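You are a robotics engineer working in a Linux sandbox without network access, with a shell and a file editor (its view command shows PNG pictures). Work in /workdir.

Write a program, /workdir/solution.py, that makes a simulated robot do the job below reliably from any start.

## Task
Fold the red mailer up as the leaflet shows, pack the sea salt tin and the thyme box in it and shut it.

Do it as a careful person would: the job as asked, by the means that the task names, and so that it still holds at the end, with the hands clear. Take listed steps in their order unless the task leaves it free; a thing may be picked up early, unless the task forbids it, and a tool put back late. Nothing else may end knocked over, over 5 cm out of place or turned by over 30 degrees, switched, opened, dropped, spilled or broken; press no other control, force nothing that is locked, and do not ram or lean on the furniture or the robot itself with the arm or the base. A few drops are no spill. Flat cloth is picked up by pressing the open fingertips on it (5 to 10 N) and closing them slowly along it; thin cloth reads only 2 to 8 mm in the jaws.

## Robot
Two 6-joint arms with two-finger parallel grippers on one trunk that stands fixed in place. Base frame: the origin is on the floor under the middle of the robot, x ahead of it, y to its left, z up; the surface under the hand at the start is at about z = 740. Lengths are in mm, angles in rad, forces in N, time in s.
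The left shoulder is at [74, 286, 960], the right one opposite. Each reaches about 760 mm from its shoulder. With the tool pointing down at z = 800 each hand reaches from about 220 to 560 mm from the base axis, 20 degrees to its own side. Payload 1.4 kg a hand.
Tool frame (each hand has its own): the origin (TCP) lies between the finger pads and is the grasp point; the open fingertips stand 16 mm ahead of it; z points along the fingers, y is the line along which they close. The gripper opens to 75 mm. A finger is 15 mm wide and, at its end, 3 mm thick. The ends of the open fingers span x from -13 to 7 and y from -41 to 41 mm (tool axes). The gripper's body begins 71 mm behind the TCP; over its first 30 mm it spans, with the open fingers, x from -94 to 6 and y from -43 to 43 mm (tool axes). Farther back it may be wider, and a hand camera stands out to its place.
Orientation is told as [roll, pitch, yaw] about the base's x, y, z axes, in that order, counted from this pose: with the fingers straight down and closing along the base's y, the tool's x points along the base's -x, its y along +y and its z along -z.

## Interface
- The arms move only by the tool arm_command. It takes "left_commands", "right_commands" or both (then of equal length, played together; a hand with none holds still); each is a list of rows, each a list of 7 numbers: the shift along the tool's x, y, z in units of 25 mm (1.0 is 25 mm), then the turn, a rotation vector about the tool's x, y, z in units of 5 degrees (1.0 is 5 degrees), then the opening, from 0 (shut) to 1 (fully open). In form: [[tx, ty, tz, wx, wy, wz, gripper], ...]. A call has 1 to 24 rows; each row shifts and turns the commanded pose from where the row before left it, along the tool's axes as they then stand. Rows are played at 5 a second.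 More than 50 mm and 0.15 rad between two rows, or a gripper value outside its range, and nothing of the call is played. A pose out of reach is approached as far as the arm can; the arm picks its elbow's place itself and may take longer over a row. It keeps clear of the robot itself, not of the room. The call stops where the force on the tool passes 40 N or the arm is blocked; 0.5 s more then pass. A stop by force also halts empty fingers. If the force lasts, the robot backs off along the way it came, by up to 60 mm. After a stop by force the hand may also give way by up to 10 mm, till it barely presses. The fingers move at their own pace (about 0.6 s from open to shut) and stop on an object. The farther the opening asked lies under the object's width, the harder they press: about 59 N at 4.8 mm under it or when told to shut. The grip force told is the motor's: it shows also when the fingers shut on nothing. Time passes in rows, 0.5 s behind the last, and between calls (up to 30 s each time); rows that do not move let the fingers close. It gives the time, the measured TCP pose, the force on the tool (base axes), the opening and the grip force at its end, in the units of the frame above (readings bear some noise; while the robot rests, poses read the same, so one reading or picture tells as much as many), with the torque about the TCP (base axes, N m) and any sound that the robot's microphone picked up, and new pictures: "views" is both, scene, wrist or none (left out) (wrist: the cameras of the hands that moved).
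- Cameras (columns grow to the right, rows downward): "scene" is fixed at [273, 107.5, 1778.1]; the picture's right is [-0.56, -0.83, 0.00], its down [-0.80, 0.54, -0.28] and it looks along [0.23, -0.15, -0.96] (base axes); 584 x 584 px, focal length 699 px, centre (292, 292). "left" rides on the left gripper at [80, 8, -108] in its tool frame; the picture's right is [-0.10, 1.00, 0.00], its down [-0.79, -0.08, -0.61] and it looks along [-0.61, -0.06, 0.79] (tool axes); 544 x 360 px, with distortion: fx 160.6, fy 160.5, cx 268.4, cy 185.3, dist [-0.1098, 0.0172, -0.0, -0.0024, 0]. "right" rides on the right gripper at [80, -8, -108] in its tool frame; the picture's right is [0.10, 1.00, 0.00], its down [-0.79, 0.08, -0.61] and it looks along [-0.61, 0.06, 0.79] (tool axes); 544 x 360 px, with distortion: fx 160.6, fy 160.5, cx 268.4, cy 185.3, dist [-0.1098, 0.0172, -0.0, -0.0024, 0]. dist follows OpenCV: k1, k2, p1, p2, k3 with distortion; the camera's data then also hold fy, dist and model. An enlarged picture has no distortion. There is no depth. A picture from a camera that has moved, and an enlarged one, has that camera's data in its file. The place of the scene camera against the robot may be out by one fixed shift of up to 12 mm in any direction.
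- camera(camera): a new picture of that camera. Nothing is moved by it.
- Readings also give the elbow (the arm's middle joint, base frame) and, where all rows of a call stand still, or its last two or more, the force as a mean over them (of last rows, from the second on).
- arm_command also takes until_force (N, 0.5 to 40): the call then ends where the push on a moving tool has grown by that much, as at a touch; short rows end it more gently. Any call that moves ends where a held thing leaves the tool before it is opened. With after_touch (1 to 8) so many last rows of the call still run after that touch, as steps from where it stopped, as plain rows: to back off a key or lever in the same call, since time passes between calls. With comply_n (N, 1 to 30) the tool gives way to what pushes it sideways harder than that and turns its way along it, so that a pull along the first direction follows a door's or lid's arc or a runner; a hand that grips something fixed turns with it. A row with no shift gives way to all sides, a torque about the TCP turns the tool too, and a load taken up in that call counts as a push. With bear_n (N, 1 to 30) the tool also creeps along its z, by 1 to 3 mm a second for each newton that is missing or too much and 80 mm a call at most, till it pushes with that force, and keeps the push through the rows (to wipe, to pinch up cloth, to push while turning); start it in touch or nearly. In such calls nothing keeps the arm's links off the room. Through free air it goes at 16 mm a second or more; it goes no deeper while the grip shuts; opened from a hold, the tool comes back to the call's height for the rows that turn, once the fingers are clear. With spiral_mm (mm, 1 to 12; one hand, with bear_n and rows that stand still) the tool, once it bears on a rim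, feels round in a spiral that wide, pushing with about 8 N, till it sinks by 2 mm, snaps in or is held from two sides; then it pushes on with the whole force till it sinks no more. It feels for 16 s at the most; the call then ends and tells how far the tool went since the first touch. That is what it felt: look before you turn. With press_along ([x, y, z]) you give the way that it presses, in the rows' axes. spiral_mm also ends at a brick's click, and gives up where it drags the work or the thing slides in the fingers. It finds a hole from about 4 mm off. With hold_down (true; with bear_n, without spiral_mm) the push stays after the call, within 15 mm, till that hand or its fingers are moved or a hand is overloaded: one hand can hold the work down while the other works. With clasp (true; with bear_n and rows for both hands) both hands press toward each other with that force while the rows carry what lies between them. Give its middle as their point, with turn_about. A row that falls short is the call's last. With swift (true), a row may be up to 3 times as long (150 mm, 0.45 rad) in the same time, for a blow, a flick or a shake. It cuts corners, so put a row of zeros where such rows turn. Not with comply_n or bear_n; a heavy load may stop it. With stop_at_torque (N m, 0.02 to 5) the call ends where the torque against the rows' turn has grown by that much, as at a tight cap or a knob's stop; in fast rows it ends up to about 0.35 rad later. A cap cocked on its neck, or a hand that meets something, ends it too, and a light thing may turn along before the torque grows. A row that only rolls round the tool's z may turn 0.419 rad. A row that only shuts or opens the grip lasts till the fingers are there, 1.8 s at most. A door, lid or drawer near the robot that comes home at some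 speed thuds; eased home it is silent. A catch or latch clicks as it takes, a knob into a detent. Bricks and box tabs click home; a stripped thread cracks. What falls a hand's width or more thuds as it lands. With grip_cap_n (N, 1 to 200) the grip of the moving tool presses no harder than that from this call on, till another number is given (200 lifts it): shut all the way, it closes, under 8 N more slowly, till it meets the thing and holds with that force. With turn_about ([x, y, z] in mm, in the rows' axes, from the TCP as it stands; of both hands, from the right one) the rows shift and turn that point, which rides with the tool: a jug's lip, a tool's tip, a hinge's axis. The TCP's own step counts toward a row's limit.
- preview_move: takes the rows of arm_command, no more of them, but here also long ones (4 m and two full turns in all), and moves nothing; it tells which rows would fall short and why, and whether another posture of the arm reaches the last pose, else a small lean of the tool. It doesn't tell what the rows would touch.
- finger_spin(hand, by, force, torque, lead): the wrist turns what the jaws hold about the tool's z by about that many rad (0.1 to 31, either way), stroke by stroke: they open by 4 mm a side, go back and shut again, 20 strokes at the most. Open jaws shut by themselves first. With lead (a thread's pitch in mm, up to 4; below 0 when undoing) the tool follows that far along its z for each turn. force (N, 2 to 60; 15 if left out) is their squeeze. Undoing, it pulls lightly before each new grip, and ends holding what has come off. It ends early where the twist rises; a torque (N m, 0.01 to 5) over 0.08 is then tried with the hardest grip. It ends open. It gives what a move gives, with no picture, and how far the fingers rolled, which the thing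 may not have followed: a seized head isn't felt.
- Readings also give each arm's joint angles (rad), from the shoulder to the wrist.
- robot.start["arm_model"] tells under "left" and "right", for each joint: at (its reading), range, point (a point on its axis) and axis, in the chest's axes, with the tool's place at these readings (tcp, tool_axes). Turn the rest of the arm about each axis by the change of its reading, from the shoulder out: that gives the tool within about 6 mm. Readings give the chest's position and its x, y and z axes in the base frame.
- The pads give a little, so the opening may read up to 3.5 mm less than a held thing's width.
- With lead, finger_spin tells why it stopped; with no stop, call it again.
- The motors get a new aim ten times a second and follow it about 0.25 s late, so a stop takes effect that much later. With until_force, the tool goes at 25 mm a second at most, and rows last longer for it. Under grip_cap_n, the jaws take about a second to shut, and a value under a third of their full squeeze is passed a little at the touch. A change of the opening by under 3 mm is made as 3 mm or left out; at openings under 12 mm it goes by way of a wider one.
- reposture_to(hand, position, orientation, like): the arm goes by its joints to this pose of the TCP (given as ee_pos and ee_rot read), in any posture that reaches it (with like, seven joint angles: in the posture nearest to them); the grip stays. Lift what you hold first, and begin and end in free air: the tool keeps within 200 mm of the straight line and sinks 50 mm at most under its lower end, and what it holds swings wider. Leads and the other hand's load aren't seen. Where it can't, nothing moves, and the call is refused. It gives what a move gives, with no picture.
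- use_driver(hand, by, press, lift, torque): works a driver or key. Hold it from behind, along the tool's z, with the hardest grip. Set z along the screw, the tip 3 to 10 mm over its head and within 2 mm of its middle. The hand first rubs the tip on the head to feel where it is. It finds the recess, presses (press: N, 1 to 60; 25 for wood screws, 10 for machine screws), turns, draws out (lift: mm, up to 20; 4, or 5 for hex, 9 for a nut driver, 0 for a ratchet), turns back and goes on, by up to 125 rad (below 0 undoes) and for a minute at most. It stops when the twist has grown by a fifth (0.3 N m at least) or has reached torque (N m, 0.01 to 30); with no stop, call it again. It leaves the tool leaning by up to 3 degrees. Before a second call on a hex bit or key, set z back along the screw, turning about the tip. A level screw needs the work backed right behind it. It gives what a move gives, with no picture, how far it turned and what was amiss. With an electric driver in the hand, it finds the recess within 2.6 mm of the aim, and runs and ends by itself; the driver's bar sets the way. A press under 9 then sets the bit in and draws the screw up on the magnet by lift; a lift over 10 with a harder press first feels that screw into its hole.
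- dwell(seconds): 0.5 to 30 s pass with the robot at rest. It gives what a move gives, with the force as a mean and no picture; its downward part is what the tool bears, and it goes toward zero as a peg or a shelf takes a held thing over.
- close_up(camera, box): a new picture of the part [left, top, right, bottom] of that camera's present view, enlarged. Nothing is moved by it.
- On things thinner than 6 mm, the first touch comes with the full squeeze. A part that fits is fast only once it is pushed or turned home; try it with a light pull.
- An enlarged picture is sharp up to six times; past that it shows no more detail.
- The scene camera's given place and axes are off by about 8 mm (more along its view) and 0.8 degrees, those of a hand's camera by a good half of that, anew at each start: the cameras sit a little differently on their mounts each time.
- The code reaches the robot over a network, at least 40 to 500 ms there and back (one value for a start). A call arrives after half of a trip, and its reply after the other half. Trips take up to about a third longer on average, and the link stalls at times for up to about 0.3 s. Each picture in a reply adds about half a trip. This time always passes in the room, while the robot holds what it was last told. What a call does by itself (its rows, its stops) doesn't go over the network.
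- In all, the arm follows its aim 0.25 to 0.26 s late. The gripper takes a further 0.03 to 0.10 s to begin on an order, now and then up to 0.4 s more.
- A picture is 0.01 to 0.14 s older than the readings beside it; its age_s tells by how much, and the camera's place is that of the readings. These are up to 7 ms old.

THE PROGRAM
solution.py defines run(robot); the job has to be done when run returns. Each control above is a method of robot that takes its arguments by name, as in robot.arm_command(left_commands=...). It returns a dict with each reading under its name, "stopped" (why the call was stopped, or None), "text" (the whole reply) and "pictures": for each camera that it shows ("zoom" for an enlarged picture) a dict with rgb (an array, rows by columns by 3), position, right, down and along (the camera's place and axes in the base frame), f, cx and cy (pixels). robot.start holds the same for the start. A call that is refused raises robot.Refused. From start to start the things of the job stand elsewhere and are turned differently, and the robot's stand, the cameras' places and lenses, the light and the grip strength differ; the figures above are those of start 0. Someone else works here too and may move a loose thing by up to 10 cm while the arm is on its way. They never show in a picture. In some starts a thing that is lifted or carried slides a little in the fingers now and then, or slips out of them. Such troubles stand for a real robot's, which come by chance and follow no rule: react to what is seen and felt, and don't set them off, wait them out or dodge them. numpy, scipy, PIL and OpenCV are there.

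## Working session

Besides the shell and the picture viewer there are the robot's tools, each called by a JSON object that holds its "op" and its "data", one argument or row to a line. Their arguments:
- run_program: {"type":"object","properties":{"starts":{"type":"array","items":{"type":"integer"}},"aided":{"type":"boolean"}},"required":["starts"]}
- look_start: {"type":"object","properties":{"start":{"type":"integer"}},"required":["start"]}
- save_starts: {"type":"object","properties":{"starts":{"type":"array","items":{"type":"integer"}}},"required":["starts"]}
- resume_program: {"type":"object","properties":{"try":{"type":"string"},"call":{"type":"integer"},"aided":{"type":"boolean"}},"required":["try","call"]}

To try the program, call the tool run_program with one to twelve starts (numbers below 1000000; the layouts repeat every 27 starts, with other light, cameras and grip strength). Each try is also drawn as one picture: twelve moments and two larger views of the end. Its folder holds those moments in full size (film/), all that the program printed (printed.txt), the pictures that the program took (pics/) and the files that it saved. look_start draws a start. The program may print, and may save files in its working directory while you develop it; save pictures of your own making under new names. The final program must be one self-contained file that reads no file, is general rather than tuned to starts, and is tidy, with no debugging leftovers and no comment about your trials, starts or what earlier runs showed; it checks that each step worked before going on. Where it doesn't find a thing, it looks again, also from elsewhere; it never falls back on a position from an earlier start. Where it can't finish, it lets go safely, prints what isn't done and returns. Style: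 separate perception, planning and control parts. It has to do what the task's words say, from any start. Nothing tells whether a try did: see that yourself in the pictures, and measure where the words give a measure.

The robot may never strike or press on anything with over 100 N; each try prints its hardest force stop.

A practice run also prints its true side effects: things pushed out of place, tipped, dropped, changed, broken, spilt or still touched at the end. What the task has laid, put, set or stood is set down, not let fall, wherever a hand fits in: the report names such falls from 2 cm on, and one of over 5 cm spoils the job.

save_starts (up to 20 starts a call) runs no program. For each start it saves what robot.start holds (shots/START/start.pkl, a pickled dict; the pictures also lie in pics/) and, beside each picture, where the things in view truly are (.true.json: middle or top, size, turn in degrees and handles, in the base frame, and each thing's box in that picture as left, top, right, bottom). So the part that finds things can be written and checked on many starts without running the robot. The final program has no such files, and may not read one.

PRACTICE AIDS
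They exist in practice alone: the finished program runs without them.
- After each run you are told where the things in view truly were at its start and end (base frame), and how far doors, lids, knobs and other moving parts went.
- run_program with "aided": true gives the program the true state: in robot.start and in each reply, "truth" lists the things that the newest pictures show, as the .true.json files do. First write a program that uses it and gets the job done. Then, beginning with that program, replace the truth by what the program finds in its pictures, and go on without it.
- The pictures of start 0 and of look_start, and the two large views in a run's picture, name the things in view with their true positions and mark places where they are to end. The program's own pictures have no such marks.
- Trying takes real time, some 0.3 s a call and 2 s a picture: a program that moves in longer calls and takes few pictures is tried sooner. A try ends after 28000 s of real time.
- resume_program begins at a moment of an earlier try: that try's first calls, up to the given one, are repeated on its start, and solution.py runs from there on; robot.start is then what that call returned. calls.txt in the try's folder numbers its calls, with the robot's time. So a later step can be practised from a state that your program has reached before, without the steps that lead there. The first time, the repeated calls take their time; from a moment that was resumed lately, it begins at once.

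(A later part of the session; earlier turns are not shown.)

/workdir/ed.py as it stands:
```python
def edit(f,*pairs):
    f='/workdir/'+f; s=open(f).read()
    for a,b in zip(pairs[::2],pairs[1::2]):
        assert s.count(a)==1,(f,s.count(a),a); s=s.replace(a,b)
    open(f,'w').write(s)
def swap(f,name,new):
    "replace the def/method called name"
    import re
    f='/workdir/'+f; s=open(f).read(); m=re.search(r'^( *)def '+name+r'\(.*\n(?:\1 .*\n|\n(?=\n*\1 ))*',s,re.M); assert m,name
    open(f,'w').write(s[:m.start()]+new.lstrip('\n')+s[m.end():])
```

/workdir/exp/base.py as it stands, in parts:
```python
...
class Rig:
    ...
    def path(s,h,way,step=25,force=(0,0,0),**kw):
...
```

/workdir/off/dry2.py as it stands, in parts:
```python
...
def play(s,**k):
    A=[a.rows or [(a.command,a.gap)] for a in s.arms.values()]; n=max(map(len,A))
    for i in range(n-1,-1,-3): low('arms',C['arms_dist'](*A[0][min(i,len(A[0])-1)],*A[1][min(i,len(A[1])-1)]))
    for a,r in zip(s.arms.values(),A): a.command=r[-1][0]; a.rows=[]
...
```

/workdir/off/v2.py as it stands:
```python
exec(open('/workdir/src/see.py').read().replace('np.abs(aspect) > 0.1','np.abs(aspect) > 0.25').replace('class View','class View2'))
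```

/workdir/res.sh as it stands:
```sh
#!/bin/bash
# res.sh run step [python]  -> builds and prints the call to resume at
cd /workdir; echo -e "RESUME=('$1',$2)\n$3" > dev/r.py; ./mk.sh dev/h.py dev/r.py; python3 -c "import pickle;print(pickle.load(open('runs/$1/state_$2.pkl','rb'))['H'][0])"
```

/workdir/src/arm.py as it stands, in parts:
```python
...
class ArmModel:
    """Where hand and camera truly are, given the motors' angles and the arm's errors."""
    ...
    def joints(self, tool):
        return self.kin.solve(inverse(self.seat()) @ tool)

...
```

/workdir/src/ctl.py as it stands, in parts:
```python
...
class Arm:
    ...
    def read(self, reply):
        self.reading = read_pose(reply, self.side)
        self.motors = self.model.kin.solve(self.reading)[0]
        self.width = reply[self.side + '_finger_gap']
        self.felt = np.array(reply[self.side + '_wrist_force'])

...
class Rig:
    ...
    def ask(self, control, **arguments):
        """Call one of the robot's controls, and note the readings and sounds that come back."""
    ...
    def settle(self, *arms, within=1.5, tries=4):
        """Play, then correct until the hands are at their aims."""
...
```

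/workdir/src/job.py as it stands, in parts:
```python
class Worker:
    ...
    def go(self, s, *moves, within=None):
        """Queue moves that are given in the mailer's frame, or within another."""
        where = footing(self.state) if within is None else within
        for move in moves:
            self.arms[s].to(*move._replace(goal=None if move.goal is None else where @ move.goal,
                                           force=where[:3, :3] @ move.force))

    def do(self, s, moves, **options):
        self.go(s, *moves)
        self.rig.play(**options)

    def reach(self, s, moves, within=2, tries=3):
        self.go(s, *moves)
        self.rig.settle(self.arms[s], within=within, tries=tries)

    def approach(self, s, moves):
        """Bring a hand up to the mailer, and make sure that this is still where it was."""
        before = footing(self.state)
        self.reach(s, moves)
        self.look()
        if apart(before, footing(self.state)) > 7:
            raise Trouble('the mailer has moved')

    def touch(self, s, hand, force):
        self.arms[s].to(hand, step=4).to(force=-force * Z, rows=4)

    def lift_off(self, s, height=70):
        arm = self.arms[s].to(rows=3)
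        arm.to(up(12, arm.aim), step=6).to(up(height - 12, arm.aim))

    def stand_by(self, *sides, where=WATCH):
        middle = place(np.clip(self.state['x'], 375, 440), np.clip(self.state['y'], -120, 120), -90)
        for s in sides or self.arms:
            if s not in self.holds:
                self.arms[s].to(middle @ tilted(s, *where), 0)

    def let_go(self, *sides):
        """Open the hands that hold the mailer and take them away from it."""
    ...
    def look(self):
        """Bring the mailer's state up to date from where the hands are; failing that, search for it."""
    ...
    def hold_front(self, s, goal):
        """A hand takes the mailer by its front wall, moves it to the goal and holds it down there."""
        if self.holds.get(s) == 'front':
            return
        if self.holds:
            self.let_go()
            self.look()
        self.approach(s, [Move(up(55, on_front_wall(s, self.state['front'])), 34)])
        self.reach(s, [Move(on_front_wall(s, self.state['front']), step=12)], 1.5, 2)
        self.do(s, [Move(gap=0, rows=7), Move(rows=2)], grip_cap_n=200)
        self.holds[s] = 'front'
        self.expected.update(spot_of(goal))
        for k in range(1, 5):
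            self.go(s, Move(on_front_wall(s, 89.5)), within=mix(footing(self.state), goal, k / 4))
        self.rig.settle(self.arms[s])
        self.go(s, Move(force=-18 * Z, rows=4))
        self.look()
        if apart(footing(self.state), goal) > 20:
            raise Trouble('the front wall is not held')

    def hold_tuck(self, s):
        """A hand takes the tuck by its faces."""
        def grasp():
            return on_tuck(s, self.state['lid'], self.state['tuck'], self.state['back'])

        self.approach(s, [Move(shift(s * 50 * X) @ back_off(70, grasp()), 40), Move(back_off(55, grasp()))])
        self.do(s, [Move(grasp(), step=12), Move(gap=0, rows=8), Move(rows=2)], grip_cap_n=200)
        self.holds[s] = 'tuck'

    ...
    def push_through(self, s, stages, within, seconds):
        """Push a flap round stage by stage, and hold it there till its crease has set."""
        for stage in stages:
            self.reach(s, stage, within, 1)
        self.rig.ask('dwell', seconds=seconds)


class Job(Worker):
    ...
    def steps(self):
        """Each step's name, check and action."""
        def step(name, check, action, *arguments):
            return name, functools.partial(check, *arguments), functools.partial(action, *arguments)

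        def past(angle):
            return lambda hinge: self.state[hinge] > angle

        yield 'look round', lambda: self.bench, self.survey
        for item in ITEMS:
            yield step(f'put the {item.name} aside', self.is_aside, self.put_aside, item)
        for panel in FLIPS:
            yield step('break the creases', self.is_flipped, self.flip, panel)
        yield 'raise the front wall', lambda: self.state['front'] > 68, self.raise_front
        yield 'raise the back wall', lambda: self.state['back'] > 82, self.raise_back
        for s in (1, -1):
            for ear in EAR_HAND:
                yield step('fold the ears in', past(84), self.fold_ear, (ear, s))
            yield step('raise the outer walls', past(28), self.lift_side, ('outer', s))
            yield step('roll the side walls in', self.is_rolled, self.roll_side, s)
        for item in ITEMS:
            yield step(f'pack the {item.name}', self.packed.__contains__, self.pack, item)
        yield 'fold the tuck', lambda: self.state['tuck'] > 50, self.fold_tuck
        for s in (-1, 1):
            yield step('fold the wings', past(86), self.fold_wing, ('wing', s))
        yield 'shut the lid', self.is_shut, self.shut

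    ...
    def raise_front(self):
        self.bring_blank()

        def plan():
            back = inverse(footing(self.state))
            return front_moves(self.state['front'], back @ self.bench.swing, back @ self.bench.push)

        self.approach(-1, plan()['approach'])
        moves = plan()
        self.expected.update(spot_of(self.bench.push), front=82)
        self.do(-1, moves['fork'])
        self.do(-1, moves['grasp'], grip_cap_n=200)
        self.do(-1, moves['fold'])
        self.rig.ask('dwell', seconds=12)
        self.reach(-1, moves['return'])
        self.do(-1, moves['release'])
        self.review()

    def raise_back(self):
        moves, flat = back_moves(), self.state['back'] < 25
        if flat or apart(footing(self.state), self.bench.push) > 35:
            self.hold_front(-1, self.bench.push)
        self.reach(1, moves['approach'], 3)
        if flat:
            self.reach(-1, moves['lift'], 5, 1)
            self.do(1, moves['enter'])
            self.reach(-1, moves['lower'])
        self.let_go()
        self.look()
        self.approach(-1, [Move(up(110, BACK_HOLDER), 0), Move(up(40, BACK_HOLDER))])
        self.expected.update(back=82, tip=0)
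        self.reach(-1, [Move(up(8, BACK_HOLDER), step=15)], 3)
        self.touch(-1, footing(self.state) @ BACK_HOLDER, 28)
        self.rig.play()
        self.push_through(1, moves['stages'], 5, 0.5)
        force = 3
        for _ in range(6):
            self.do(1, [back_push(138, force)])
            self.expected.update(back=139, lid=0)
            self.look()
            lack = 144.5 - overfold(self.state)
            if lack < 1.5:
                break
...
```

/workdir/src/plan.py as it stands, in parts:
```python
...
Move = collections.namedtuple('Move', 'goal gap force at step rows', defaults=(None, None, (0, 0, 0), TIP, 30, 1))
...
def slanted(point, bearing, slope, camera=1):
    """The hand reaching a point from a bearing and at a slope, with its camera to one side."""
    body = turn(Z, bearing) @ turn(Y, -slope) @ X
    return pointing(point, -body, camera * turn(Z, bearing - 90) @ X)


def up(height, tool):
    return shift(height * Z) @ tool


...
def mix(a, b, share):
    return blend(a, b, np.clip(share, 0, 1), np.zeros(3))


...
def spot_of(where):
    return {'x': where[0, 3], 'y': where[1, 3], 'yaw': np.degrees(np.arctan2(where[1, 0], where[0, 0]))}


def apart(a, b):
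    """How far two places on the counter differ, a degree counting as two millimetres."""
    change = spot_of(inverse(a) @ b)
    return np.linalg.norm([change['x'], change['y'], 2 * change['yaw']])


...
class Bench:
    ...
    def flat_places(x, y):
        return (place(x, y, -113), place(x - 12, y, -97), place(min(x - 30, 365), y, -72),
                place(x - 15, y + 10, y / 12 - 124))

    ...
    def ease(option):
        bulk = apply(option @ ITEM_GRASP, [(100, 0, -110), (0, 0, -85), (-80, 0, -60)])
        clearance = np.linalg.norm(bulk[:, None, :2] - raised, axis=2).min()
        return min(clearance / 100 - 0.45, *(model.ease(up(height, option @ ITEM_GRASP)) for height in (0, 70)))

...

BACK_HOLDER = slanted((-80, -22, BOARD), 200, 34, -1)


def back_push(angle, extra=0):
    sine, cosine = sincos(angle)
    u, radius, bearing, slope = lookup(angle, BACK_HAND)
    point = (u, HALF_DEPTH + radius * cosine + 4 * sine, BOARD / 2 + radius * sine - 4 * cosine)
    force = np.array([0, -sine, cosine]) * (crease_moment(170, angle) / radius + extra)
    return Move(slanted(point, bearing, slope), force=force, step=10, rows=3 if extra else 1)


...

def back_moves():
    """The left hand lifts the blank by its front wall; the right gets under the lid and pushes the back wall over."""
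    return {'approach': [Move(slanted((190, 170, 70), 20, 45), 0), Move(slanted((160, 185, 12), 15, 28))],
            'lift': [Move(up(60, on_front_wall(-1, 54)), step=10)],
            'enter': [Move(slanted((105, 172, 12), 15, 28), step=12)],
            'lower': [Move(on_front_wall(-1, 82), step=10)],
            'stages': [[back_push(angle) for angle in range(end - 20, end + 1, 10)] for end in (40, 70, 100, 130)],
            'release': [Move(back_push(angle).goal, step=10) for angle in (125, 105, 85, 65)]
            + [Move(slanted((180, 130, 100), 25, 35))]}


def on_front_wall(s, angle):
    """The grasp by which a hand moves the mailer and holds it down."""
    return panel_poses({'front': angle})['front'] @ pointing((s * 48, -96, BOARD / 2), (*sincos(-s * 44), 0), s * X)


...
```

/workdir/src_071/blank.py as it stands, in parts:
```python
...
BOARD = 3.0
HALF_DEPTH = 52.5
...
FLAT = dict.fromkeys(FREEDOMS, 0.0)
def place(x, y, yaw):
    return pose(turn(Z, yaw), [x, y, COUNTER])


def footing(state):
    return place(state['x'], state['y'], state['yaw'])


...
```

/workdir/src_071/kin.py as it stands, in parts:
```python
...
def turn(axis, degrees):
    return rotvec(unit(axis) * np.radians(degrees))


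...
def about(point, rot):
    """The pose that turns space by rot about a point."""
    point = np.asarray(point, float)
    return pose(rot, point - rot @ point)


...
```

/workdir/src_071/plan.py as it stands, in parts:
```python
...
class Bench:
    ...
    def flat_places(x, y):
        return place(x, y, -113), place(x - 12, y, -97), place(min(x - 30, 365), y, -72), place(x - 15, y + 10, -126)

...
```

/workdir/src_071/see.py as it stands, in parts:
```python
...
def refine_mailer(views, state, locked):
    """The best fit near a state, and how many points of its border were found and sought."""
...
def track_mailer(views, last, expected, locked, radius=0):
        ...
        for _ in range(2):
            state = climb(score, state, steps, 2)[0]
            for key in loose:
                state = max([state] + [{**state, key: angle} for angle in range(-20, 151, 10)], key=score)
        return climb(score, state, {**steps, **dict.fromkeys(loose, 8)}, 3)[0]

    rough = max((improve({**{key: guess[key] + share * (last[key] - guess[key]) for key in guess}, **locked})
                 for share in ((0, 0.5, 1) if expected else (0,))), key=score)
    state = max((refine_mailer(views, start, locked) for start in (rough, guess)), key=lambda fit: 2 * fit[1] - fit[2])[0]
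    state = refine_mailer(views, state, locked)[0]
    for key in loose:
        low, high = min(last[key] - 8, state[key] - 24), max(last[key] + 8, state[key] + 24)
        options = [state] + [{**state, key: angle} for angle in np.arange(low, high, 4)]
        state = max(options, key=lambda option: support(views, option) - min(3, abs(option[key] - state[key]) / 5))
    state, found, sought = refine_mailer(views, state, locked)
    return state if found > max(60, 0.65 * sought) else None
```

```bash
cd /workdir && grep -v "P  $" runs/079_start2/log.txt | awk '/raise_back/{f=1} f' | cut -c1-150 | head -54
```

```text
[157 310]    raise_back:4 r m1,-1,0 g0 F0,-6,4
[159 313]    raise_back:6 l m-2,-6,-7 g2 F-2,7,-3
[160 313] P ft52  T3
[161 315]    raise_back:6 l m0,0,-1 g2 F-1,6,-3
[162 315] P  T2
[163 318]    raise_back:7 r m0,-2,1 g0 F0,7,-5
[164 318] P  T2
[165 321]    raise_back:8 l m-2,3,0 g2 F3,-9,1
[166 321] P ft89 Rw2 @-4,2,0 T7
[167 323]    raise_back:8 l m-2,1,0 g2 F2,-8,2
[168 323] P @-4,2,0 T7
[169 325]    raise_back:8 l m-2,0,0 g2 F1,-8,2
[170 325] P @-5,1,0 T7
[171 332]    raise_back:9 l m63,28,-11 g12 F0,1,-4
[172 332] P @-5,0,0 T6
[173 336]    raise_back:9 l m-1,-1,-1 g0 F7,-7,-2
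[174 336] P @-5,0,1 T6
[177 336] LOOK raise_back:10 s208/215 l278/296 r115/148 @378,-34,-127 t-6 e-0.0,-0.4,0.1 T6 ft=85(87) Li=26(21)
[178 342]    raise_back:11 l m0,-1,0 g0 F-1,1,3
[179 342] P  T6
[182 342] LOOK raise_back:11 s178/182 l188/191 r136/154 @378,-34,-127 t-6 e0.6,-0.4,0.2 T6 Li=26(21)
[183 348]    raise_back:13 l m1,-2,0 g0 F4,-8,4
[184 348] P  T6
[185 351]    raise_back:15 l m-2,7,0 g0 F-2,1,25
[186 351] P bk5 ld2 Lo2 Rw7  T2
[187 354]    raise_back:16 r m3,6,-6 g0 F2,-7,3
[188 354] P bk16 ld7 Lo7 Lbe5 Rw31  T7
[189 356]    raise_back:16 r m2,-1,-2 g0 F1,-6,3
[190 356] P Rw38  T7
[191 359]    raise_back:16 r m-2,-5,3 g0 F2,-8,3
[192 359] P bk1 ld-0 Lo0 Lbe1 Rw31  
[193 361]    raise_back:16 r m1,-4,1 g0 F2,-11,3
[195 365]    raise_back:16 r m2,-10,1 g0 F0,1,-4
[197 367]    raise_back:16 r m-1,-3,-1 g0 F0,0,-3
[199 370]    raise_back:16 r m2,-11,-5 g0 F-9,7,-3
[201 372]    raise_back:16 r m3,-4,-4 g0 F-2,0,-5
[203 374]    raise_back:16
[205 376]    raise_back:19 r m6,-12,-6 g0 F-8,6,-2
[209 376] LOOK raise_back:21 s125/130 l141/147 r91/101 @379,-34,-127 t0 e0.8,0.1,0.5 T0 bk=0(1) ld=2(-0) Ro=-6(0) Li=26(19) Rbe=-3(1) Rw=3(31)
[210 383]    raise_back:19 r m16,-19,-11 g0 F5,-2,2
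[214 383] LOOK raise_back:21 s129/138 l138/142 r104/116 @379,-34,-127 t-0 e0.5,0.1,0.4 T0 bk=-1(1) ld=4(-0) tk=-8 Ro=-5(0) Li=26(19)
[215 390]    raise_back:19 r m22,-27,-16 g0 F1,1,3
[219 390] LOOK raise_back:21 s136/147 l135/139 r100/115 @380,-34,-127 t0 e0.5,0.1,0.4 T0 bk=-1(1) ld=4 Ro=-6(0) Li=26(19)
[220 397]    raise_back:19 r m31,-38,-22 g0 F0,1,3
[224 397] LOOK raise_back:21 s132/146 l125/130 r96/108 @379,-34,-127 t0 e0.2,-0.1,0.2 T0 bk=1(1) ld=1 Ro=-1(0) Li=27(19) Ri=14(21)
[225 404]    raise_back:19 r m40,-51,-27 g0 F1,0,2
[229 404] LOOK raise_back:21 s137/152 l124/126 r89/102 @380,-34,-127 t0 e0.3,0.1,0.2 T0 bk=1(1) ld=-0 Li=27(19) Ri=15(21)
[230 411]    raise_back:19 r m45,-56,-31 g0 F1,1,4
[234 411] LOOK raise_back:21 s148/157 l122/125 r82/88 @380,-34,-127 t-0 e0.1,0.1,0.3 T0 bk=1(1) ld=-2 tk=2 Li=26(19) Ri=14(21)
[235 429]    raise_back:26
[237 436]    raise_back:28 r m1,-1,3 g0 F1,7,-2
[239 441]    raise_back:30 l m0,2,2 g0 F-5,7,0 r m1,-2,1 g0 F6,-8,-2
[243 441] LOOK raise_back:30 s336/340 l296/305 r221/234 @379,-34,-127 t1 e0.1,-0.9,0.4 T1 bk=-1(1) ld=2(-0) Li=19(19) Ri=20(21) Rw=31(31)
[243 441] ## FAILED 7 it does not hold
```

```bash
cd /workdir; cat off/chk.py | head -30; cat > /tmp/t1.py <<'EOF'
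import pickle
C={}; exec(open('/workdir/off/chk.py').read(),C)
for _f in 'kin blank arm see see2 plan'.split(): exec(compile(open(f'/workdir/src/{_f}.py').read(),_f,'exec'))
st=pickle.load(open('/workdir/shots/9/start.pkl','rb'))
L,R=ArmModel('left',st),ArmModel('right',st)
def lh(a,k): return about(HALF_DEPTH*Y,turn(X,-a))@on_front_wall(-1,88-k*a)
for x,y,yaw in ((375,-50,-129),(375,10,-124),(375,70,-119),(411,10,-124),(390,0,-113),(390,60,-113),(390,-60,-113)):
    W=place(x,y,yaw)
    print(x,y,yaw,'L',[[int(100*L.ease(W@lh(a,k))) for a in (0,30,60)] for k in (.3,.5)],end=' R')
    for b,sl,cam in ((30,50,1),(45,55,1),(60,60,1),(45,55,-1)):
        T=W@slanted((50,70,BOARD),b,sl,cam); Wt=W@about(HALF_DEPTH*Y,turn(X,-60))
        c=C['check']('right',T,0,Wt,{**FLAT,'back':60,'front':58,('inner',1):22},['back'])
        print(' [%d b%d f%d a%d]'%(100*R.ease(T),c['body'][0],c['fing'][0],C['arms_dist'](W@lh(60,.5),2,T,0)),end='')
    print()
EOF
python3 /tmp/t1.py
```

```text
import sys,pickle,numpy as np,cv2
exec(open('/workdir/src/kin.py').read()); exec(open('/workdir/src/blank.py').read())
np.set_printoptions(precision=2,suppress=True,linewidth=200)
am=pickle.load(open('/workdir/shots/0/start.pkl','rb'))['arm_model']
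K={h:Kinematics(am[h],np.array([0,0,960.])) for h in('left','right')}
def box(lo,hi,d=12):
    g=[np.linspace(a,b,max(2,int((b-a)/d)+1)) for a,b in zip(lo,hi)]
    P=np.stack(np.meshgrid(*g,indexing='ij'),-1).reshape(-1,3)
    return P[(np.isclose(P,lo)|np.isclose(P,hi)).any(1)]
def finger():
    P=[]
    for z in np.arange(16,-55,-5.):
        xb=np.interp(-z,[-16,0,25,40,48],[-4,-16,-45,-65,-92]); t=np.interp(16-z,[0,35,60,70],[2.5,9,24,26])
        for x in np.linspace(xb,6,int((6-xb)/7)+2): P+=[(x,0,z),(x,t,z)]
    return np.array(P)
FING=finger()
BODY=np.vstack([box((-98,-52,-76),(8,52,-51)),box((-94,-43,-101),(6,43,-71)),[(-44+32*np.cos(a),32*np.sin(a),z) for a in np.arange(0,6.28,.5) for z in range(-100,-200,-14)]])
CAM=np.vstack([box((0,-12,-135),(60,12,-120)),box((60,-26,-138),(104,26,-96))])
def hand_parts(T,gap):
    f=FING+[0,gap/2,0]
    return dict(f1=apply(T,f),f2=apply(T,f*[1,-1,1]),body=apply(T,BODY),cam=apply(T,CAM))
def arm_spheres(h,T):
    q,room=K[h].solve(T); _,p,a=K[h].chain(q); S=[]
    for A,B,r in((p[1],p[2],42),(p[2],p[3],38),(p[3],p[4],42)):
        S+=[(*(A+(B-A)*t),r) for t in np.linspace(0,1,int(np.linalg.norm(B-A)/25)+2)]
    return np.array(S),q,room
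def poly_dist(P,poly):
    a=poly; b=np.roll(poly,-1,0); d=b-a; w=P[:,None,:2]-a
    t=np.clip((w*d).sum(2)/(d*d).sum(1),0,1); e=np.linalg.norm(w-t[...,None]*d,axis=2).min(1)
    c=((a[:,1]>P[:,None,1])!=(b[:,1]>P[:,None,1]))&(w[...,0]<d[:,0]*w[...,1]/np.where(d[:,1]==0,1e-9,d[:,1]))
375 -50 -129 L [[25, -42, -107], [25, -7, -69]] R [50 b0 f9 a112] [50 b24 f9 a81] [50 b32 f10 a47] [-97 b0 f1 a104]
375 10 -124 L [[19, -9, -72], [19, 8, -60]] R [50 b0 f9 a110] [50 b24 f9 a80] [50 b32 f10 a46] [-88 b0 f1 a104]
375 70 -119 L [[10, 0, -74], [10, 14, -64]] R [50 b0 f9 a108] [50 b24 f9 a79] [50 b32 f10 a46] [-82 b0 f1 a104]
411 10 -124 L [[14, -47, -101], [14, -10, -65]] R [50 b0 f9 a111] [50 b24 f9 a80] [50 b32 f10 a47] [-92 b0 f1 a104]
390 0 -113 L [[50, 12, -63], [50, 31, -49]] R [50 b0 f9 a115] [50 b24 f9 a83] [34 b32 f10 a50] [-97 b0 f1 a104]
390 60 -113 L [[27, 7, -70], [27, 23, -58]] R [50 b0 f9 a112] [50 b24 f9 a81] [22 b32 f10 a48] [-101 b0 f1 a104]
390 -60 -113 L [[50, 14, -79], [50, 36, -41]] R [50 b0 f9 a115] [50 b24 f9 a84] [36 b32 f10 a53] [-78 b0 f1 a104]
```

```bash
cd /workdir && cat > /tmp/t1.py <<'EOF'
import pickle
C={}; exec(open('/workdir/off/chk.py').read(),C)
for _f in 'kin blank arm see see2 plan'.split(): exec(compile(open(f'/workdir/src/{_f}.py').read(),_f,'exec'))
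st=pickle.load(open('/workdir/shots/9/start.pkl','rb'))
L,R=ArmModel('left',st),ArmModel('right',st)
def lh(a,k): return about(HALF_DEPTH*Y,turn(X,-a))@on_front_wall(-1,88-k*a)
for x,y,yaw in ((375,-50,-129),(375,10,-124),(375,70,-119),(411,10,-124),(390,0,-113),(390,60,-113),(390,-60,-113),(426,0,-113)):
    W=place(x,y,yaw)
    print(x,y,yaw,'L',[[int(100*L.ease(W@lh(a,k))) for a in (26,52)] for k in (.7,.8,.9)],L.joints(W@lh(52,.8))[0].round(2),end=' R')
    for b,sl,cam in ((45,52,1),):
        T=W@slanted((50,70,BOARD),b,sl,cam); Wt=W@about(HALF_DEPTH*Y,turn(X,-52))
        c=C['check']('right',T,0,Wt,{**FLAT,'back':52,'front':46,('inner',1):22},['back'])
        print(' [%d b%d f%d a%d]'%(100*R.ease(T),c['body'][0],c['fing'][0],C['arms_dist'](W@lh(52,.8),2,T,0)),end='')
    print()
EOF
python3 /tmp/t1.py
```

```text
375 -50 -129 L [[21, -40], [26, -17], [26, 6]] [ 0.54  1.15  0.58  1.71  0.83 -1.77] R [50 b21 f9 a124]
375 10 -124 L [[22, -14], [21, 2], [20, 18]] [ 0.42  0.89  1.07  1.51  0.84 -1.81] R [50 b21 f9 a124]
375 70 -119 L [[15, -4], [13, 9], [12, 16]] [ 0.28  0.75  1.31  1.45  0.86 -1.87] R [50 b21 f9 a124]
411 10 -124 L [[16, -45], [17, -19], [16, 1]] [ 0.39  1.12  0.64  1.73  0.85 -1.85] R [50 b21 f9 a124]
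390 0 -113 L [[50, 9], [50, 26], [50, 42]] [ 0.41  0.78  1.24  1.27  0.8  -1.56] R [50 b21 f9 a124]
390 60 -113 L [[30, 4], [29, 18], [29, 31]] [ 0.28  0.74  1.33  1.35  0.82 -1.74] R [50 b21 f9 a124]
390 -60 -113 L [[50, 10], [50, 31], [50, 48]] [ 0.53  0.87  1.08  1.23  0.79 -1.4 ] R [50 b21 f9 a124]
426 0 -113 L [[41, -15], [45, 9], [45, 28]] [ 0.38  0.96  0.92  1.44  0.8  -1.6 ] R [37 b21 f9 a124]
```

```bash
cd /workdir && cat > /tmp/e4.py <<'EOF'
import sys; sys.path.insert(0,'/workdir')
from ed import *
edit('src/plan.py', """        return (place(x, y, -113), place(x - 12, y, -97), place(min(x - 30, 365), y, -72),
                place(x - 15, y + 10, y / 12 - 124))""",
"""        return place(x, y, -113), place(x - 12, y, -97), place(min(x - 30, 365), y, -72), place(x - 15, y + 10, -126)""",
"""BACK_HOLDER = slanted((-80, -22, BOARD), 200, 34, -1)
""", """BACK_HOLDER = slanted((50, 69, BOARD), 45, 52)
FLOOR_HOLDER = slanted((-80, -22, BOARD), 200, 34, -1)


def floor_swing(angle):
    \"\"\"The left hand, holding the front wall, has the floor at an angle to the back wall, which lies flat.\"\"\"
    swing = turn(X, -angle)
    return Move(about(HALF_DEPTH * Y, swing) @ on_front_wall(-1, 88 - 0.8 * angle), force=swing @ Z * min(3, angle / 4),
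                step=8)
""")
swap('src/plan.py','back_moves','''def back_moves():
    """The right hand gets under the raised lid and pushes the back wall over, in stages."""
    return {'approach': [Move(slanted((190, 170, 70), 20, 45), 0), Move(slanted((160, 185, 12), 15, 28))],
            'enter': [Move(slanted((112, 174, 12), 15, 28), step=12)],
            'stages': [[back_push(angle) for angle in range(end - 20, end + 1, 10)] for end in (40, 70, 100, 130)],
            'release': [Move(back_push(angle).goal, step=10) for angle in (125, 105, 85, 65)]
            + [Move(slanted((180, 130, 100), 25, 35))]}
''')
s=open('/workdir/src/job.py').read()
a=s.index("    def raise_back(self):"); b=s.index("        self.push_through(1, moves['stages'], 5, 0.5)")
s=s[:a]+'''    def break_back(self):
        """One hand holds the back wall on the counter; the other swings the floor up till the crease yields."""
        self.hold_front(-1, self.bench.flip)
        self.reach(1, [Move(up(70, BACK_HOLDER), 0), Move(up(8, BACK_HOLDER), step=15)])
        self.touch(1, footing(self.state) @ BACK_HOLDER, 26)
        self.rig.play()
        self.expected.update(back=20, tip=18)
        self.reach(-1, [floor_swing(angle) for angle in range(0, 53, 13)], 4, 2)
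        self.do(-1, [Move(floor_swing(angle).goal, step=8) for angle in range(39, -1, -13)])
        self.lift_off(1, 90)
        self.stand_by(1)
        self.rig.play()
        self.move_by_front(-1, self.bench.push)
        self.let_go()
        self.look()

    def raise_back(self):
        if apart(footing(self.state), self.bench.push) > 35:
            self.hold_front(-1, self.bench.push)
            self.let_go()
            self.look()
        moves = back_moves()
        self.approach(-1, [Move(up(110, FLOOR_HOLDER), 0), Move(up(40, FLOOR_HOLDER))])
        self.expected.update(back=82, tip=0)
        self.reach(-1, [Move(up(8, FLOOR_HOLDER), step=15)], 3)
        self.touch(-1, footing(self.state) @ FLOOR_HOLDER, 28)
        self.reach(1, moves['approach'], 3)
        self.go(1, *moves['enter'])
'''+s[b:]
open('/workdir/src/job.py','w').write(s)
edit('src/job.py', """        self.expected.update(spot_of(goal))
        for k in range(1, 5):
            self.go(s, Move(on_front_wall(s, 89.5)), within=mix(footing(self.state), goal, k / 4))
        self.rig.settle(self.arms[s])
""", "        self.move_by_front(s, goal)\n",
"""    def hold_tuck(self, s):""", """    def move_by_front(self, s, goal):
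        self.expected.update(spot_of(goal))
        for k in range(1, 5):
            self.go(s, Move(on_front_wall(s, 89.5)), within=mix(footing(self.state), goal, k / 4))
        self.rig.settle(self.arms[s])

    def hold_tuck(self, s):""",
"back @ self.bench.push)", "back @ self.bench.flip)", "self.expected.update(spot_of(self.bench.push), front=82)", "self.expected.update(spot_of(self.bench.flip), front=82)",
"""        yield 'raise the back wall', lambda: self.state['back'] > 82""", """        yield 'break the back crease', lambda: self.state['back'] > 9, self.break_back
        yield 'raise the back wall', lambda: self.state['back'] > 82""")
EOF
python3 /tmp/e4.py && python3 off/dry2.py "[9]" "[(250,700,0),(190,650,-60),(352,800,0),(250,700,60)]" 9 | grep -E "raise_|break_"; ./res.sh 077_start2 7 "STOP=9;PROBE=(7,);Job.complete.__defaults__=(1,)"
```

```text
9 250 0 6 raise_front tab=6l@raise369 body=6l:front_earL@raise371 fing=-1l:front@raise371
9 250 0 7 break_back body=-1r:lid@lift_45
9 250 0 8 raise_back tab=-3l@touch41 body=1l:wingL@lift_45 fing=-1l:wingL@lift_45
9 190 -60 6 raise_front tab=6l@raise369 body=6l:front_earL@raise371 fing=-1l:front@raise371
9 190 -60 7 break_back body=-1r:lid@lift_45
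9 190 -60 8 raise_back tab=-3l@touch41 body=1l:wingL@lift_45 fing=-1l:wingL@lift_45
9 352 0 6 raise_front tab=6l@raise369 body=-0l:front@raise371 fing=-1l:front@raise371
9 352 0 7 break_back body=-1r:lid@lift_45
9 352 0 8 raise_back tab=-3l@touch41 body=1l:wingL@lift_45 fing=-1l:wingL@lift_45
9 250 60 6 raise_front tab=6l@raise369 body=6l:front_earL@raise371 fing=-1l:front@raise371
9 250 60 7 break_back body=-1r:lid@lift_45 lean=-3l@let_g58
9 250 60 8 raise_back tab=-3l@touch41 body=1l:wingL@lift_45 fing=-1l:wingL@lift_45
137
```

{"op": "resume_program", "data": {
  "try": "077_start2",
  "call": 137,
  "aided": true
}}

```text
start 2: the program ran to its end; ended at 369 s after 56 calls; force stops 0; side effects: none; picture: runs/080_start2/film.png
truly, at the start (base frame, mm): red mailer middle [312.0, -124.0, 741.0], turned -118.0 degrees; sea salt tin middle [503.0, 97.0, 749.0], turned -165.0 degrees; red mailer inside top [316.0, -126.0, 743.0], turned -118.0 degrees; thyme box middle [262.0, -390.0, 749.0], turned 76.0 degrees; bamboo tray middle [399.0, 430.0, 750.0], turned -90.0 degrees; red mailer right inner wall middle [223.0, -287.0, 741.0], turned to 0.0 degrees (shut 90.0, open 0.0); red mailer right wall top middle [239.0, -258.0, 741.0], turned to 0.0 degrees (shut 90.0, open 0.0); red mailer right outer wall middle [255.0, -229.0, 741.0], turned to -0.0 degrees (shut 90.0, open 0.0); red mailer right back ear middle [332.0, -258.0, 741.0], turned to 0.0 degrees (shut 90.0, open 0.0); red mailer right front ear middle [189.0, -180.0, 741.0], turned to -0.0 degrees (shut 90.0, open 0.0); red mailer right lid wing middle [409.0, -290.0, 741.0], turned to 0.0 degrees (shut 90.0, open 0.0); red mailer back wall middle [385.0, -164.0,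 741.0], turned to -0.0 degrees (shut 90.0, open 0.0); red mailer front wall middle [240.0, -84.0, 741.0], turned to 0.0 degrees (shut 90.0, open 0.0); red mailer lid middle [457.0, -202.0, 741.0], turned to -0.0 degrees (shut 90.0, open 0.0); red mailer tuck flap middle [525.0, -239.0, 741.0], turned to -0.0 degrees (shut 90.0, open 0.0); red mailer left back ear middle [435.0, -68.0, 741.0], turned to 0.0 degrees (shut 90.0, open 0.0)
truly, at the end (base frame, mm): red mailer middle [384.0, -39.0, 750.0], turned -126.0 degrees; sea salt tin middle [535.0, 199.0, 749.0], turned 167.0 degrees; red mailer inside top [387.0, -42.0, 750.0], turned -126.0 degrees; thyme box middle [262.0, -390.0, 749.0], turned 76.0 degrees; red mailer left front ear middle [405.0, 79.0, 787.0], turned to -10.3 degrees (shut 90.0, open 0.0); red mailer right lid wing middle [457.0, -217.0, 742.0], turned to 0.9 degrees (shut 90.0, open 0.0); red mailer left inner wall middle [494.0, 108.0, 761.0], turned to 20.8 degrees (shut 90.0, open 0.0); red mailer right back ear middle [385.0, -174.0, 742.0], turned to 0.4 degrees (shut 90.0, open 0.0); red mailer left wall top middle [474.0, 84.0, 750.0], turned to 0.1 degrees (shut 90.0, open 0.0); red mailer left outer wall middle [454.0, 56.0, 750.0], turned to 0.7 degrees (shut 90.0, open 0.0); red mailer right inner wall middle [276.0, -189.0, 762.0], turned to 21.7 degrees (shut 90.0, open 0.0); red mailer right wall top middle [293.0, -163.0, 750.0], turned to -0.1 degrees (shut 90.0, open 0.0); red mailer right outer wall middle [313.0, -135.0, 750.0], turned to 0.6 degrees (shut 90.0, open 0.0); red mailer lid middle [516.0, -137.0, 742.0], turned to -0.1 degrees (shut 90.0, open 0.0); red mailer back wall middle [450.0, -88.0, 742.0], turned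 to 8.8 degrees (shut 90.0, open 0.0); red mailer tuck flap middle [578.0, -183.0, 742.0], turned to 0.0 degrees (shut 90.0, open 0.0)
truly, parts that move: red mailer right inner wall turns from 90 (shut) to 0 (open) degrees: 0 at the start, 0 to 21.7 on the way, 21.7 at the end; red mailer right wall top turns from 90 (shut) to 0 (open) degrees: 0 at the start, -0.1 to 0 on the way, -0.1 at the end; red mailer right outer wall turns from 90 (shut) to 0 (open) degrees: -0 at the start, -0 to 5.3 on the way, 0.6 at the end; red mailer right back ear turns from 90 (shut) to 0 (open) degrees: 0 at the start, -0.1 to 1 on the way, 0.4 at the end; red mailer right front ear turns from 90 (shut) to 0 (open) degrees: -0 at the start, -10.3 to -0 on the way, -10.3 at the end; red mailer right lid wing turns from 90 (shut) to 0 (open) degrees: 0 at the start, 0 to 0.9 on the way, 0.9 at the end; red mailer back wall turns from 90 (shut) to 0 (open) degrees: -0 at the start, -0 to 49.8 on the way, 8.8 at the end; red mailer front wall turns from 90 (shut) to 0 (open) degrees: 0 at the start, 0 to 89.7 on the way, 86.8 at the end
FAILED 7 it does not hold n=193
```

```bash
cd /workdir && grep -v "P  $" runs/080_start2/log.txt | awk '/break_back/{f=1} f' | cut -c1-150 | head -44
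```

```text
[157 310]    break_back:3 r m-2,-1,1 g0 F-1,0,3
[159 312]    break_back:3 r m1,0,-2 g0 F0,1,3
[161 314]    break_back:3 r m1,-1,-3 g0 F-3,5,-3
[163 316]    break_back:3 r m1,-1,0 g0 F0,0,-4
[165 319]    break_back:5 r m-5,8,2 g0 F-1,3,26
[167 325]    break_back:7 l m0,-1,-3 g2 F2,-16,-4
[168 325] P ft50 bk50 Ro5 @-1,20,-1 T50
[169 330]    break_back:8 l m0,1,0 g2 F-1,1,4
[170 330] P ft88 bk0 Ro1  
[171 334]    break_back:11 r m1,4,2 g0 F-1,9,0
[172 334] P bk8  
[173 337]    break_back:12 l m0,3,0 g2 F2,-11,2
[174 337] P @-4,-14,-14 
[175 339]    break_back:12 l m0,3,0 g2 F1,-6,1
[176 339] P @-5,-15,-14 
[177 340]    break_back:12 l m0,1,0 g2 F1,10,-2
[178 340] P @-5,-18,-14 
[179 347]    break_back:13 l m56,2,-10 g10 F-1,0,-5
[180 347] P @-5,-17,-14 T9
[181 350]    break_back:13 l m0,-1,-1 g0 F5,-10,-1
[182 350] P @-5,-17,-14 T9
[185 350] LOOK break_back:14 s355/357 l278/293 r225/233 @375,-38,-126 t9 e1.2,-1.9,0.3 T9 bk=8(9) Li=23(21)
[185 350] ## FAILED 7 it does not hold
[186 359]    withdraw:10 l m-2,4,0 g20 F6,-6,-4
[187 359] P  T9
[188 361]    withdraw:13 l m2,-4,1 g0 F-1,0,3
[189 361] P  T9
[190 366]    withdraw:10 r m0,4,5 g20 F-3,5,3
[191 366] P  T9
[192 369]    withdraw:13 r m2,-5,1 g0 F1,0,4
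[193 369] P  T9
```

```bash
cd /workdir && python3 - <<'EOF'
import sys; sys.path.insert(0,'/workdir')
from ed import *
edit('src/job.py', """        self.do(-1, [Move(floor_swing(angle).goal, step=8) for angle in range(39, -1, -13)])
        self.lift_off(1, 90)
        self.stand_by(1)
        self.rig.play()
""", """        self.rig.ask('dwell', seconds=6)
        self.do(-1, [Move(floor_swing(26).goal, step=8)])
        self.lift_off(1, 90)
        self.stand_by(1)
        self.rig.play()
        self.go(-1, floor_swing(0))
""")
EOF
./res.sh 077_start2 7 "STOP=9;Job.complete.__defaults__=(1,)"
```

```text
137
```

{"op": "resume_program", "data": {
  "try": "077_start2",
  "call": 137,
  "aided": true
}}

```text
start 2: the program ran to its end; ended at 423 s after 62 calls; force stops 0; side effects: none; picture: runs/081_start2/film.png
truly, at the start (base frame, mm): red mailer middle [312.0, -124.0, 741.0], turned -118.0 degrees; sea salt tin middle [503.0, 97.0, 749.0], turned -165.0 degrees; red mailer inside top [316.0, -126.0, 743.0], turned -118.0 degrees; thyme box middle [262.0, -390.0, 749.0], turned 76.0 degrees; bamboo tray middle [399.0, 430.0, 750.0], turned -90.0 degrees; red mailer right inner wall middle [223.0, -287.0, 741.0], turned to 0.0 degrees (shut 90.0, open 0.0); red mailer right wall top middle [239.0, -258.0, 741.0], turned to 0.0 degrees (shut 90.0, open 0.0); red mailer right outer wall middle [255.0, -229.0, 741.0], turned to -0.0 degrees (shut 90.0, open 0.0); red mailer right back ear middle [332.0, -258.0, 741.0], turned to 0.0 degrees (shut 90.0, open 0.0); red mailer right front ear middle [189.0, -180.0, 741.0], turned to -0.0 degrees (shut 90.0, open 0.0); red mailer right lid wing middle [409.0, -290.0, 741.0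], turned to 0.0 degrees (shut 90.0, open 0.0); red mailer back wall middle [385.0, -164.0, 741.0], turned to -0.0 degrees (shut 90.0, open 0.0); red mailer front wall middle [240.0, -84.0, 741.0], turned to 0.0 degrees (shut 90.0, open 0.0); red mailer lid middle [457.0, -202.0, 741.0], turned to -0.0 degrees (shut 90.0, open 0.0); red mailer tuck flap middle [525.0, -239.0, 741.0], turned to -0.0 degrees (shut 90.0, open 0.0); red mailer left back ear middle [435.0, -68.0, 741.0], turned to 0.0 degrees (shut 90.0, open 0.0)
truly, at the end (base frame, mm): red mailer middle [371.0, -32.0, 741.0], turned -126.0 degrees; sea salt tin middle [535.0, 199.0, 749.0], turned 167.0 degrees; red mailer inside top [374.0, -34.0, 743.0], turned -126.0 degrees; thyme box middle [262.0, -390.0, 749.0], turned 76.0 degrees; red mailer right lid wing middle [364.0, -149.0, 853.0], turned to 1.4 degrees (shut 90.0, open 0.0); red mailer left front ear middle [385.0, 91.0, 770.0], turned to -10.3 degrees (shut 90.0, open 0.0); red mailer right back ear middle [356.0, -153.0, 770.0], turned to -8.7 degrees (shut 90.0, open 0.0); red mailer left inner wall middle [479.0, 118.0, 751.0], turned to 18.1 degrees (shut 90.0, open 0.0); red mailer left wall top middle [460.0, 92.0, 742.0], turned to -0.2 degrees (shut 90.0, open 0.0); red mailer tuck flap middle [430.0, -74.0, 930.0], turned to 0.0 degrees (shut 90.0, open 0.0); red mailer lid middle [423.0, -69.0, 853.0], turned to -0.6 degrees (shut 90.0, open 0.0); red mailer left outer wall middle [441.0, 65.0, 742.0], turned to 0.0 degrees (shut 90.0, open 0.0); red mailer left lid wing middle [481.0, 11.0, 853.0], turned to -1.0 degrees (shut 90.0, open 0.0); red mailer right inner wall middle [264.0, -181.0, 753.0], turned to 21.6 degrees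 (shut 90.0, open 0.0); red mailer right wall top middle [282.0, -156.0, 742.0], turned to -0.1 degrees (shut 90.0, open 0.0); red mailer right outer wall middle [302.0, -128.0, 742.0], turned to 0.0 degrees (shut 90.0, open 0.0)
truly, parts that move: red mailer right inner wall turns from 90 (shut) to 0 (open) degrees: 0 at the start, 0 to 21.7 on the way, 21.6 at the end; red mailer right wall top turns from 90 (shut) to 0 (open) degrees: 0 at the start, -0.1 to 0 on the way, -0.1 at the end; red mailer right outer wall turns from 90 (shut) to 0 (open) degrees: -0 at the start, -0 to 5.3 on the way, 0 at the end; red mailer right back ear turns from 90 (shut) to 0 (open) degrees: 0 at the start, -20.7 to 1 on the way, -8.7 at the end; red mailer right front ear turns from 90 (shut) to 0 (open) degrees: -0 at the start, -10.3 to -0 on the way, -10.3 at the end; red mailer right lid wing turns from 90 (shut) to 0 (open) degrees: 0 at the start, 0 to 6.7 on the way, 1.4 at the end; red mailer back wall turns from 90 (shut) to 0 (open) degrees: -0 at the start, -0 to 143.8 on the way, 84.6 at the end; red mailer front wall turns from 90 (shut) to 0 (open) degrees: 0 at the start, 0 to 89.5 on the way, 82.1 at the end
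DONE n=199
```

```bash
cd /workdir && grep -v "P  $" runs/081_start2/log.txt | awk '/break_back:7/{f=1} f' | cut -c1-150 | head -40
```

```text
[154 314]    break_back:7 l m-1,-2,-4 g2 F2,-16,-4
[155 315]    break_back:7 l m-1,0,-2 g2 F1,-16,-5
[156 322]    break_back:8
[157 325]    break_back:9 l m0,1,-1 g2 F-2,10,-1
[158 329]    break_back:12 r m0,2,1 g0 F-1,10,1
[159 332]    break_back:14 l m0,6,0 g2 F2,-9,1
[160 333]    break_back:14 l m-1,0,0 g2 F2,-8,2
[161 340]    break_back:15 l m55,3,-8 g10 F2,0,-5
[162 342]    break_back:15 l m0,-1,-1 g0 F4,-9,-1
[165 342] LOOK break_back:16 s349/349 l222/276 r224/238 @366,-31,-124 t24 e0.4,-6.0,0.5 T23 ft=81(82) bk=23(23) Li=22(21)
[165 342] STEP 8 raise the back wall
[166 350]    raise_back:6 l m2,-1,0 g0 F-1,0,4
[169 350] LOOK raise_back:6 s305/308 l104/145 r172/183 @367,-32,-124 t16 e0.1,-3.2,0.6 T15 Li=27(21) Rw=-4(1)
[170 355]    raise_back:8 l m2,-1,0 g0 F3,-7,4
[171 358]    raise_back:10 l m1,2,0 g0 F-2,-1,26 r m1,0,0 g0 F-1,-7,4
[172 362]    raise_back:12 r m0,0,2 g0 F0,-8,3
[173 364]    raise_back:12 r m0,0,-1 g0 F3,-8,2
[174 367]    raise_back:12 r m0,-2,2 g0 F-4,11,-2
[175 370]    raise_back:12 r m8,-8,1 g0 F-7,9,-1
[176 371]    raise_back:12 r m5,-5,0 g0 F1,2,-2
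[177 372]    raise_back:12
[178 374]    raise_back:15 r m1,0,1 g0 F-6,10,2
[181 374] LOOK raise_back:17 s149/152 l105/156 r85/87 @364,-31,-125 t0 e0.7,-1.6,0.1 T0 bk=137(137) ld=-2(-1) Ro=5(0) Li=27(20) Ri=15 Lbe=-5(-4) Rbe=-
[182 381]    raise_back:15 r m-1,-1,-1 g0 F-5,11,6
[185 381] LOOK raise_back:17 s144/151 l98/151 r78/80 @364,-31,-125 t0 e0.6,-1.7,0.1 T0 bk=142(141) ld=-4(-3) Li=27(19) Lbe=-13(-13) Rbe=-14(-13) Lw=-3
[186 387]    raise_back:15 r m-1,-3,-3 g0 F-5,11,6
[189 387] LOOK raise_back:17 s146/152 l89/147 r77/80 @364,-31,-125 t0 e0.7,-1.9,0.1 T0 bk=143(142) ld=-4(-3) Li=27(19) Lw=-7(-13)
[190 393]    raise_back:15 r m-1,-4,-3 g0 F-2,9,6
[193 393] LOOK raise_back:17 s144/150 l88/147 r78/79 @364,-31,-125 t0 e0.7,-2.0,0.0 T0 bk=144(143) ld=-5(-4) Ro=4(0) Li=27(19) Lbe=-19(-19) Rbe=-20(-1
[194 411]    raise_back:22
[195 416]    raise_back:24 r m-1,1,2 g0 F-1,8,-2
[196 421]    raise_back:26 l m1,2,2 g0 F-5,7,1 r m0,-2,0 g0 F5,-8,-1
[199 421] LOOK raise_back:26 s192/196 l269/293 r304/321 @364,-31,-125 t0 e-0.0,-0.9,0.8 T0 bk=84(85) ld=-0(-1) Ro=-1(0) Li=17(18) Ri=20(22) Lbe=-9(-9)
[199 421] ## DONE
```

```bash
cd /workdir && python3 - <<'EOF'
import sys; sys.path.insert(0,'/workdir')
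from ed import *
edit('src/see.py', """    state = max((refine_mailer(views, start, locked) for start in (rough, guess)), key=lambda fit: 2 * fit[1] - fit[2])[0]
    state = refine_mailer(views, state, locked)[0]
""", """    fits = [refine_mailer(views, start, locked) for start in (rough, guess)]
    state = refine_mailer(views, max(fits, key=lambda fit: 2 * fit[1] - fit[2])[0], locked)[0]
""")
EOF
./mk.sh && awk 'length>120' solution.py; python3 off/dry2.py "[9]" "[(250,700,0)]" 23 | cut -c1-130 | grep -v "^9 250 0 [0-8] " | head -20; cp -r src src_082; ./mk.sh dev/h.py
```

```text
9 pull 1
9 250 0 11 lift_side tab=1r@lift_442
9 250 0 12 roll_side body=-1r:tuck@stand51 fing=-1r:outerR@latch466
9 250 0 15 lift_side tab=1l@lift_442
9 250 0 16 roll_side body=-1l:tuck@stand51 fing=-1l:outerL@latch466
9 250 0 17 pack body=-0l:tuck@stand51
9 250 0 18 pack body=-0r:tuck@stand51
```

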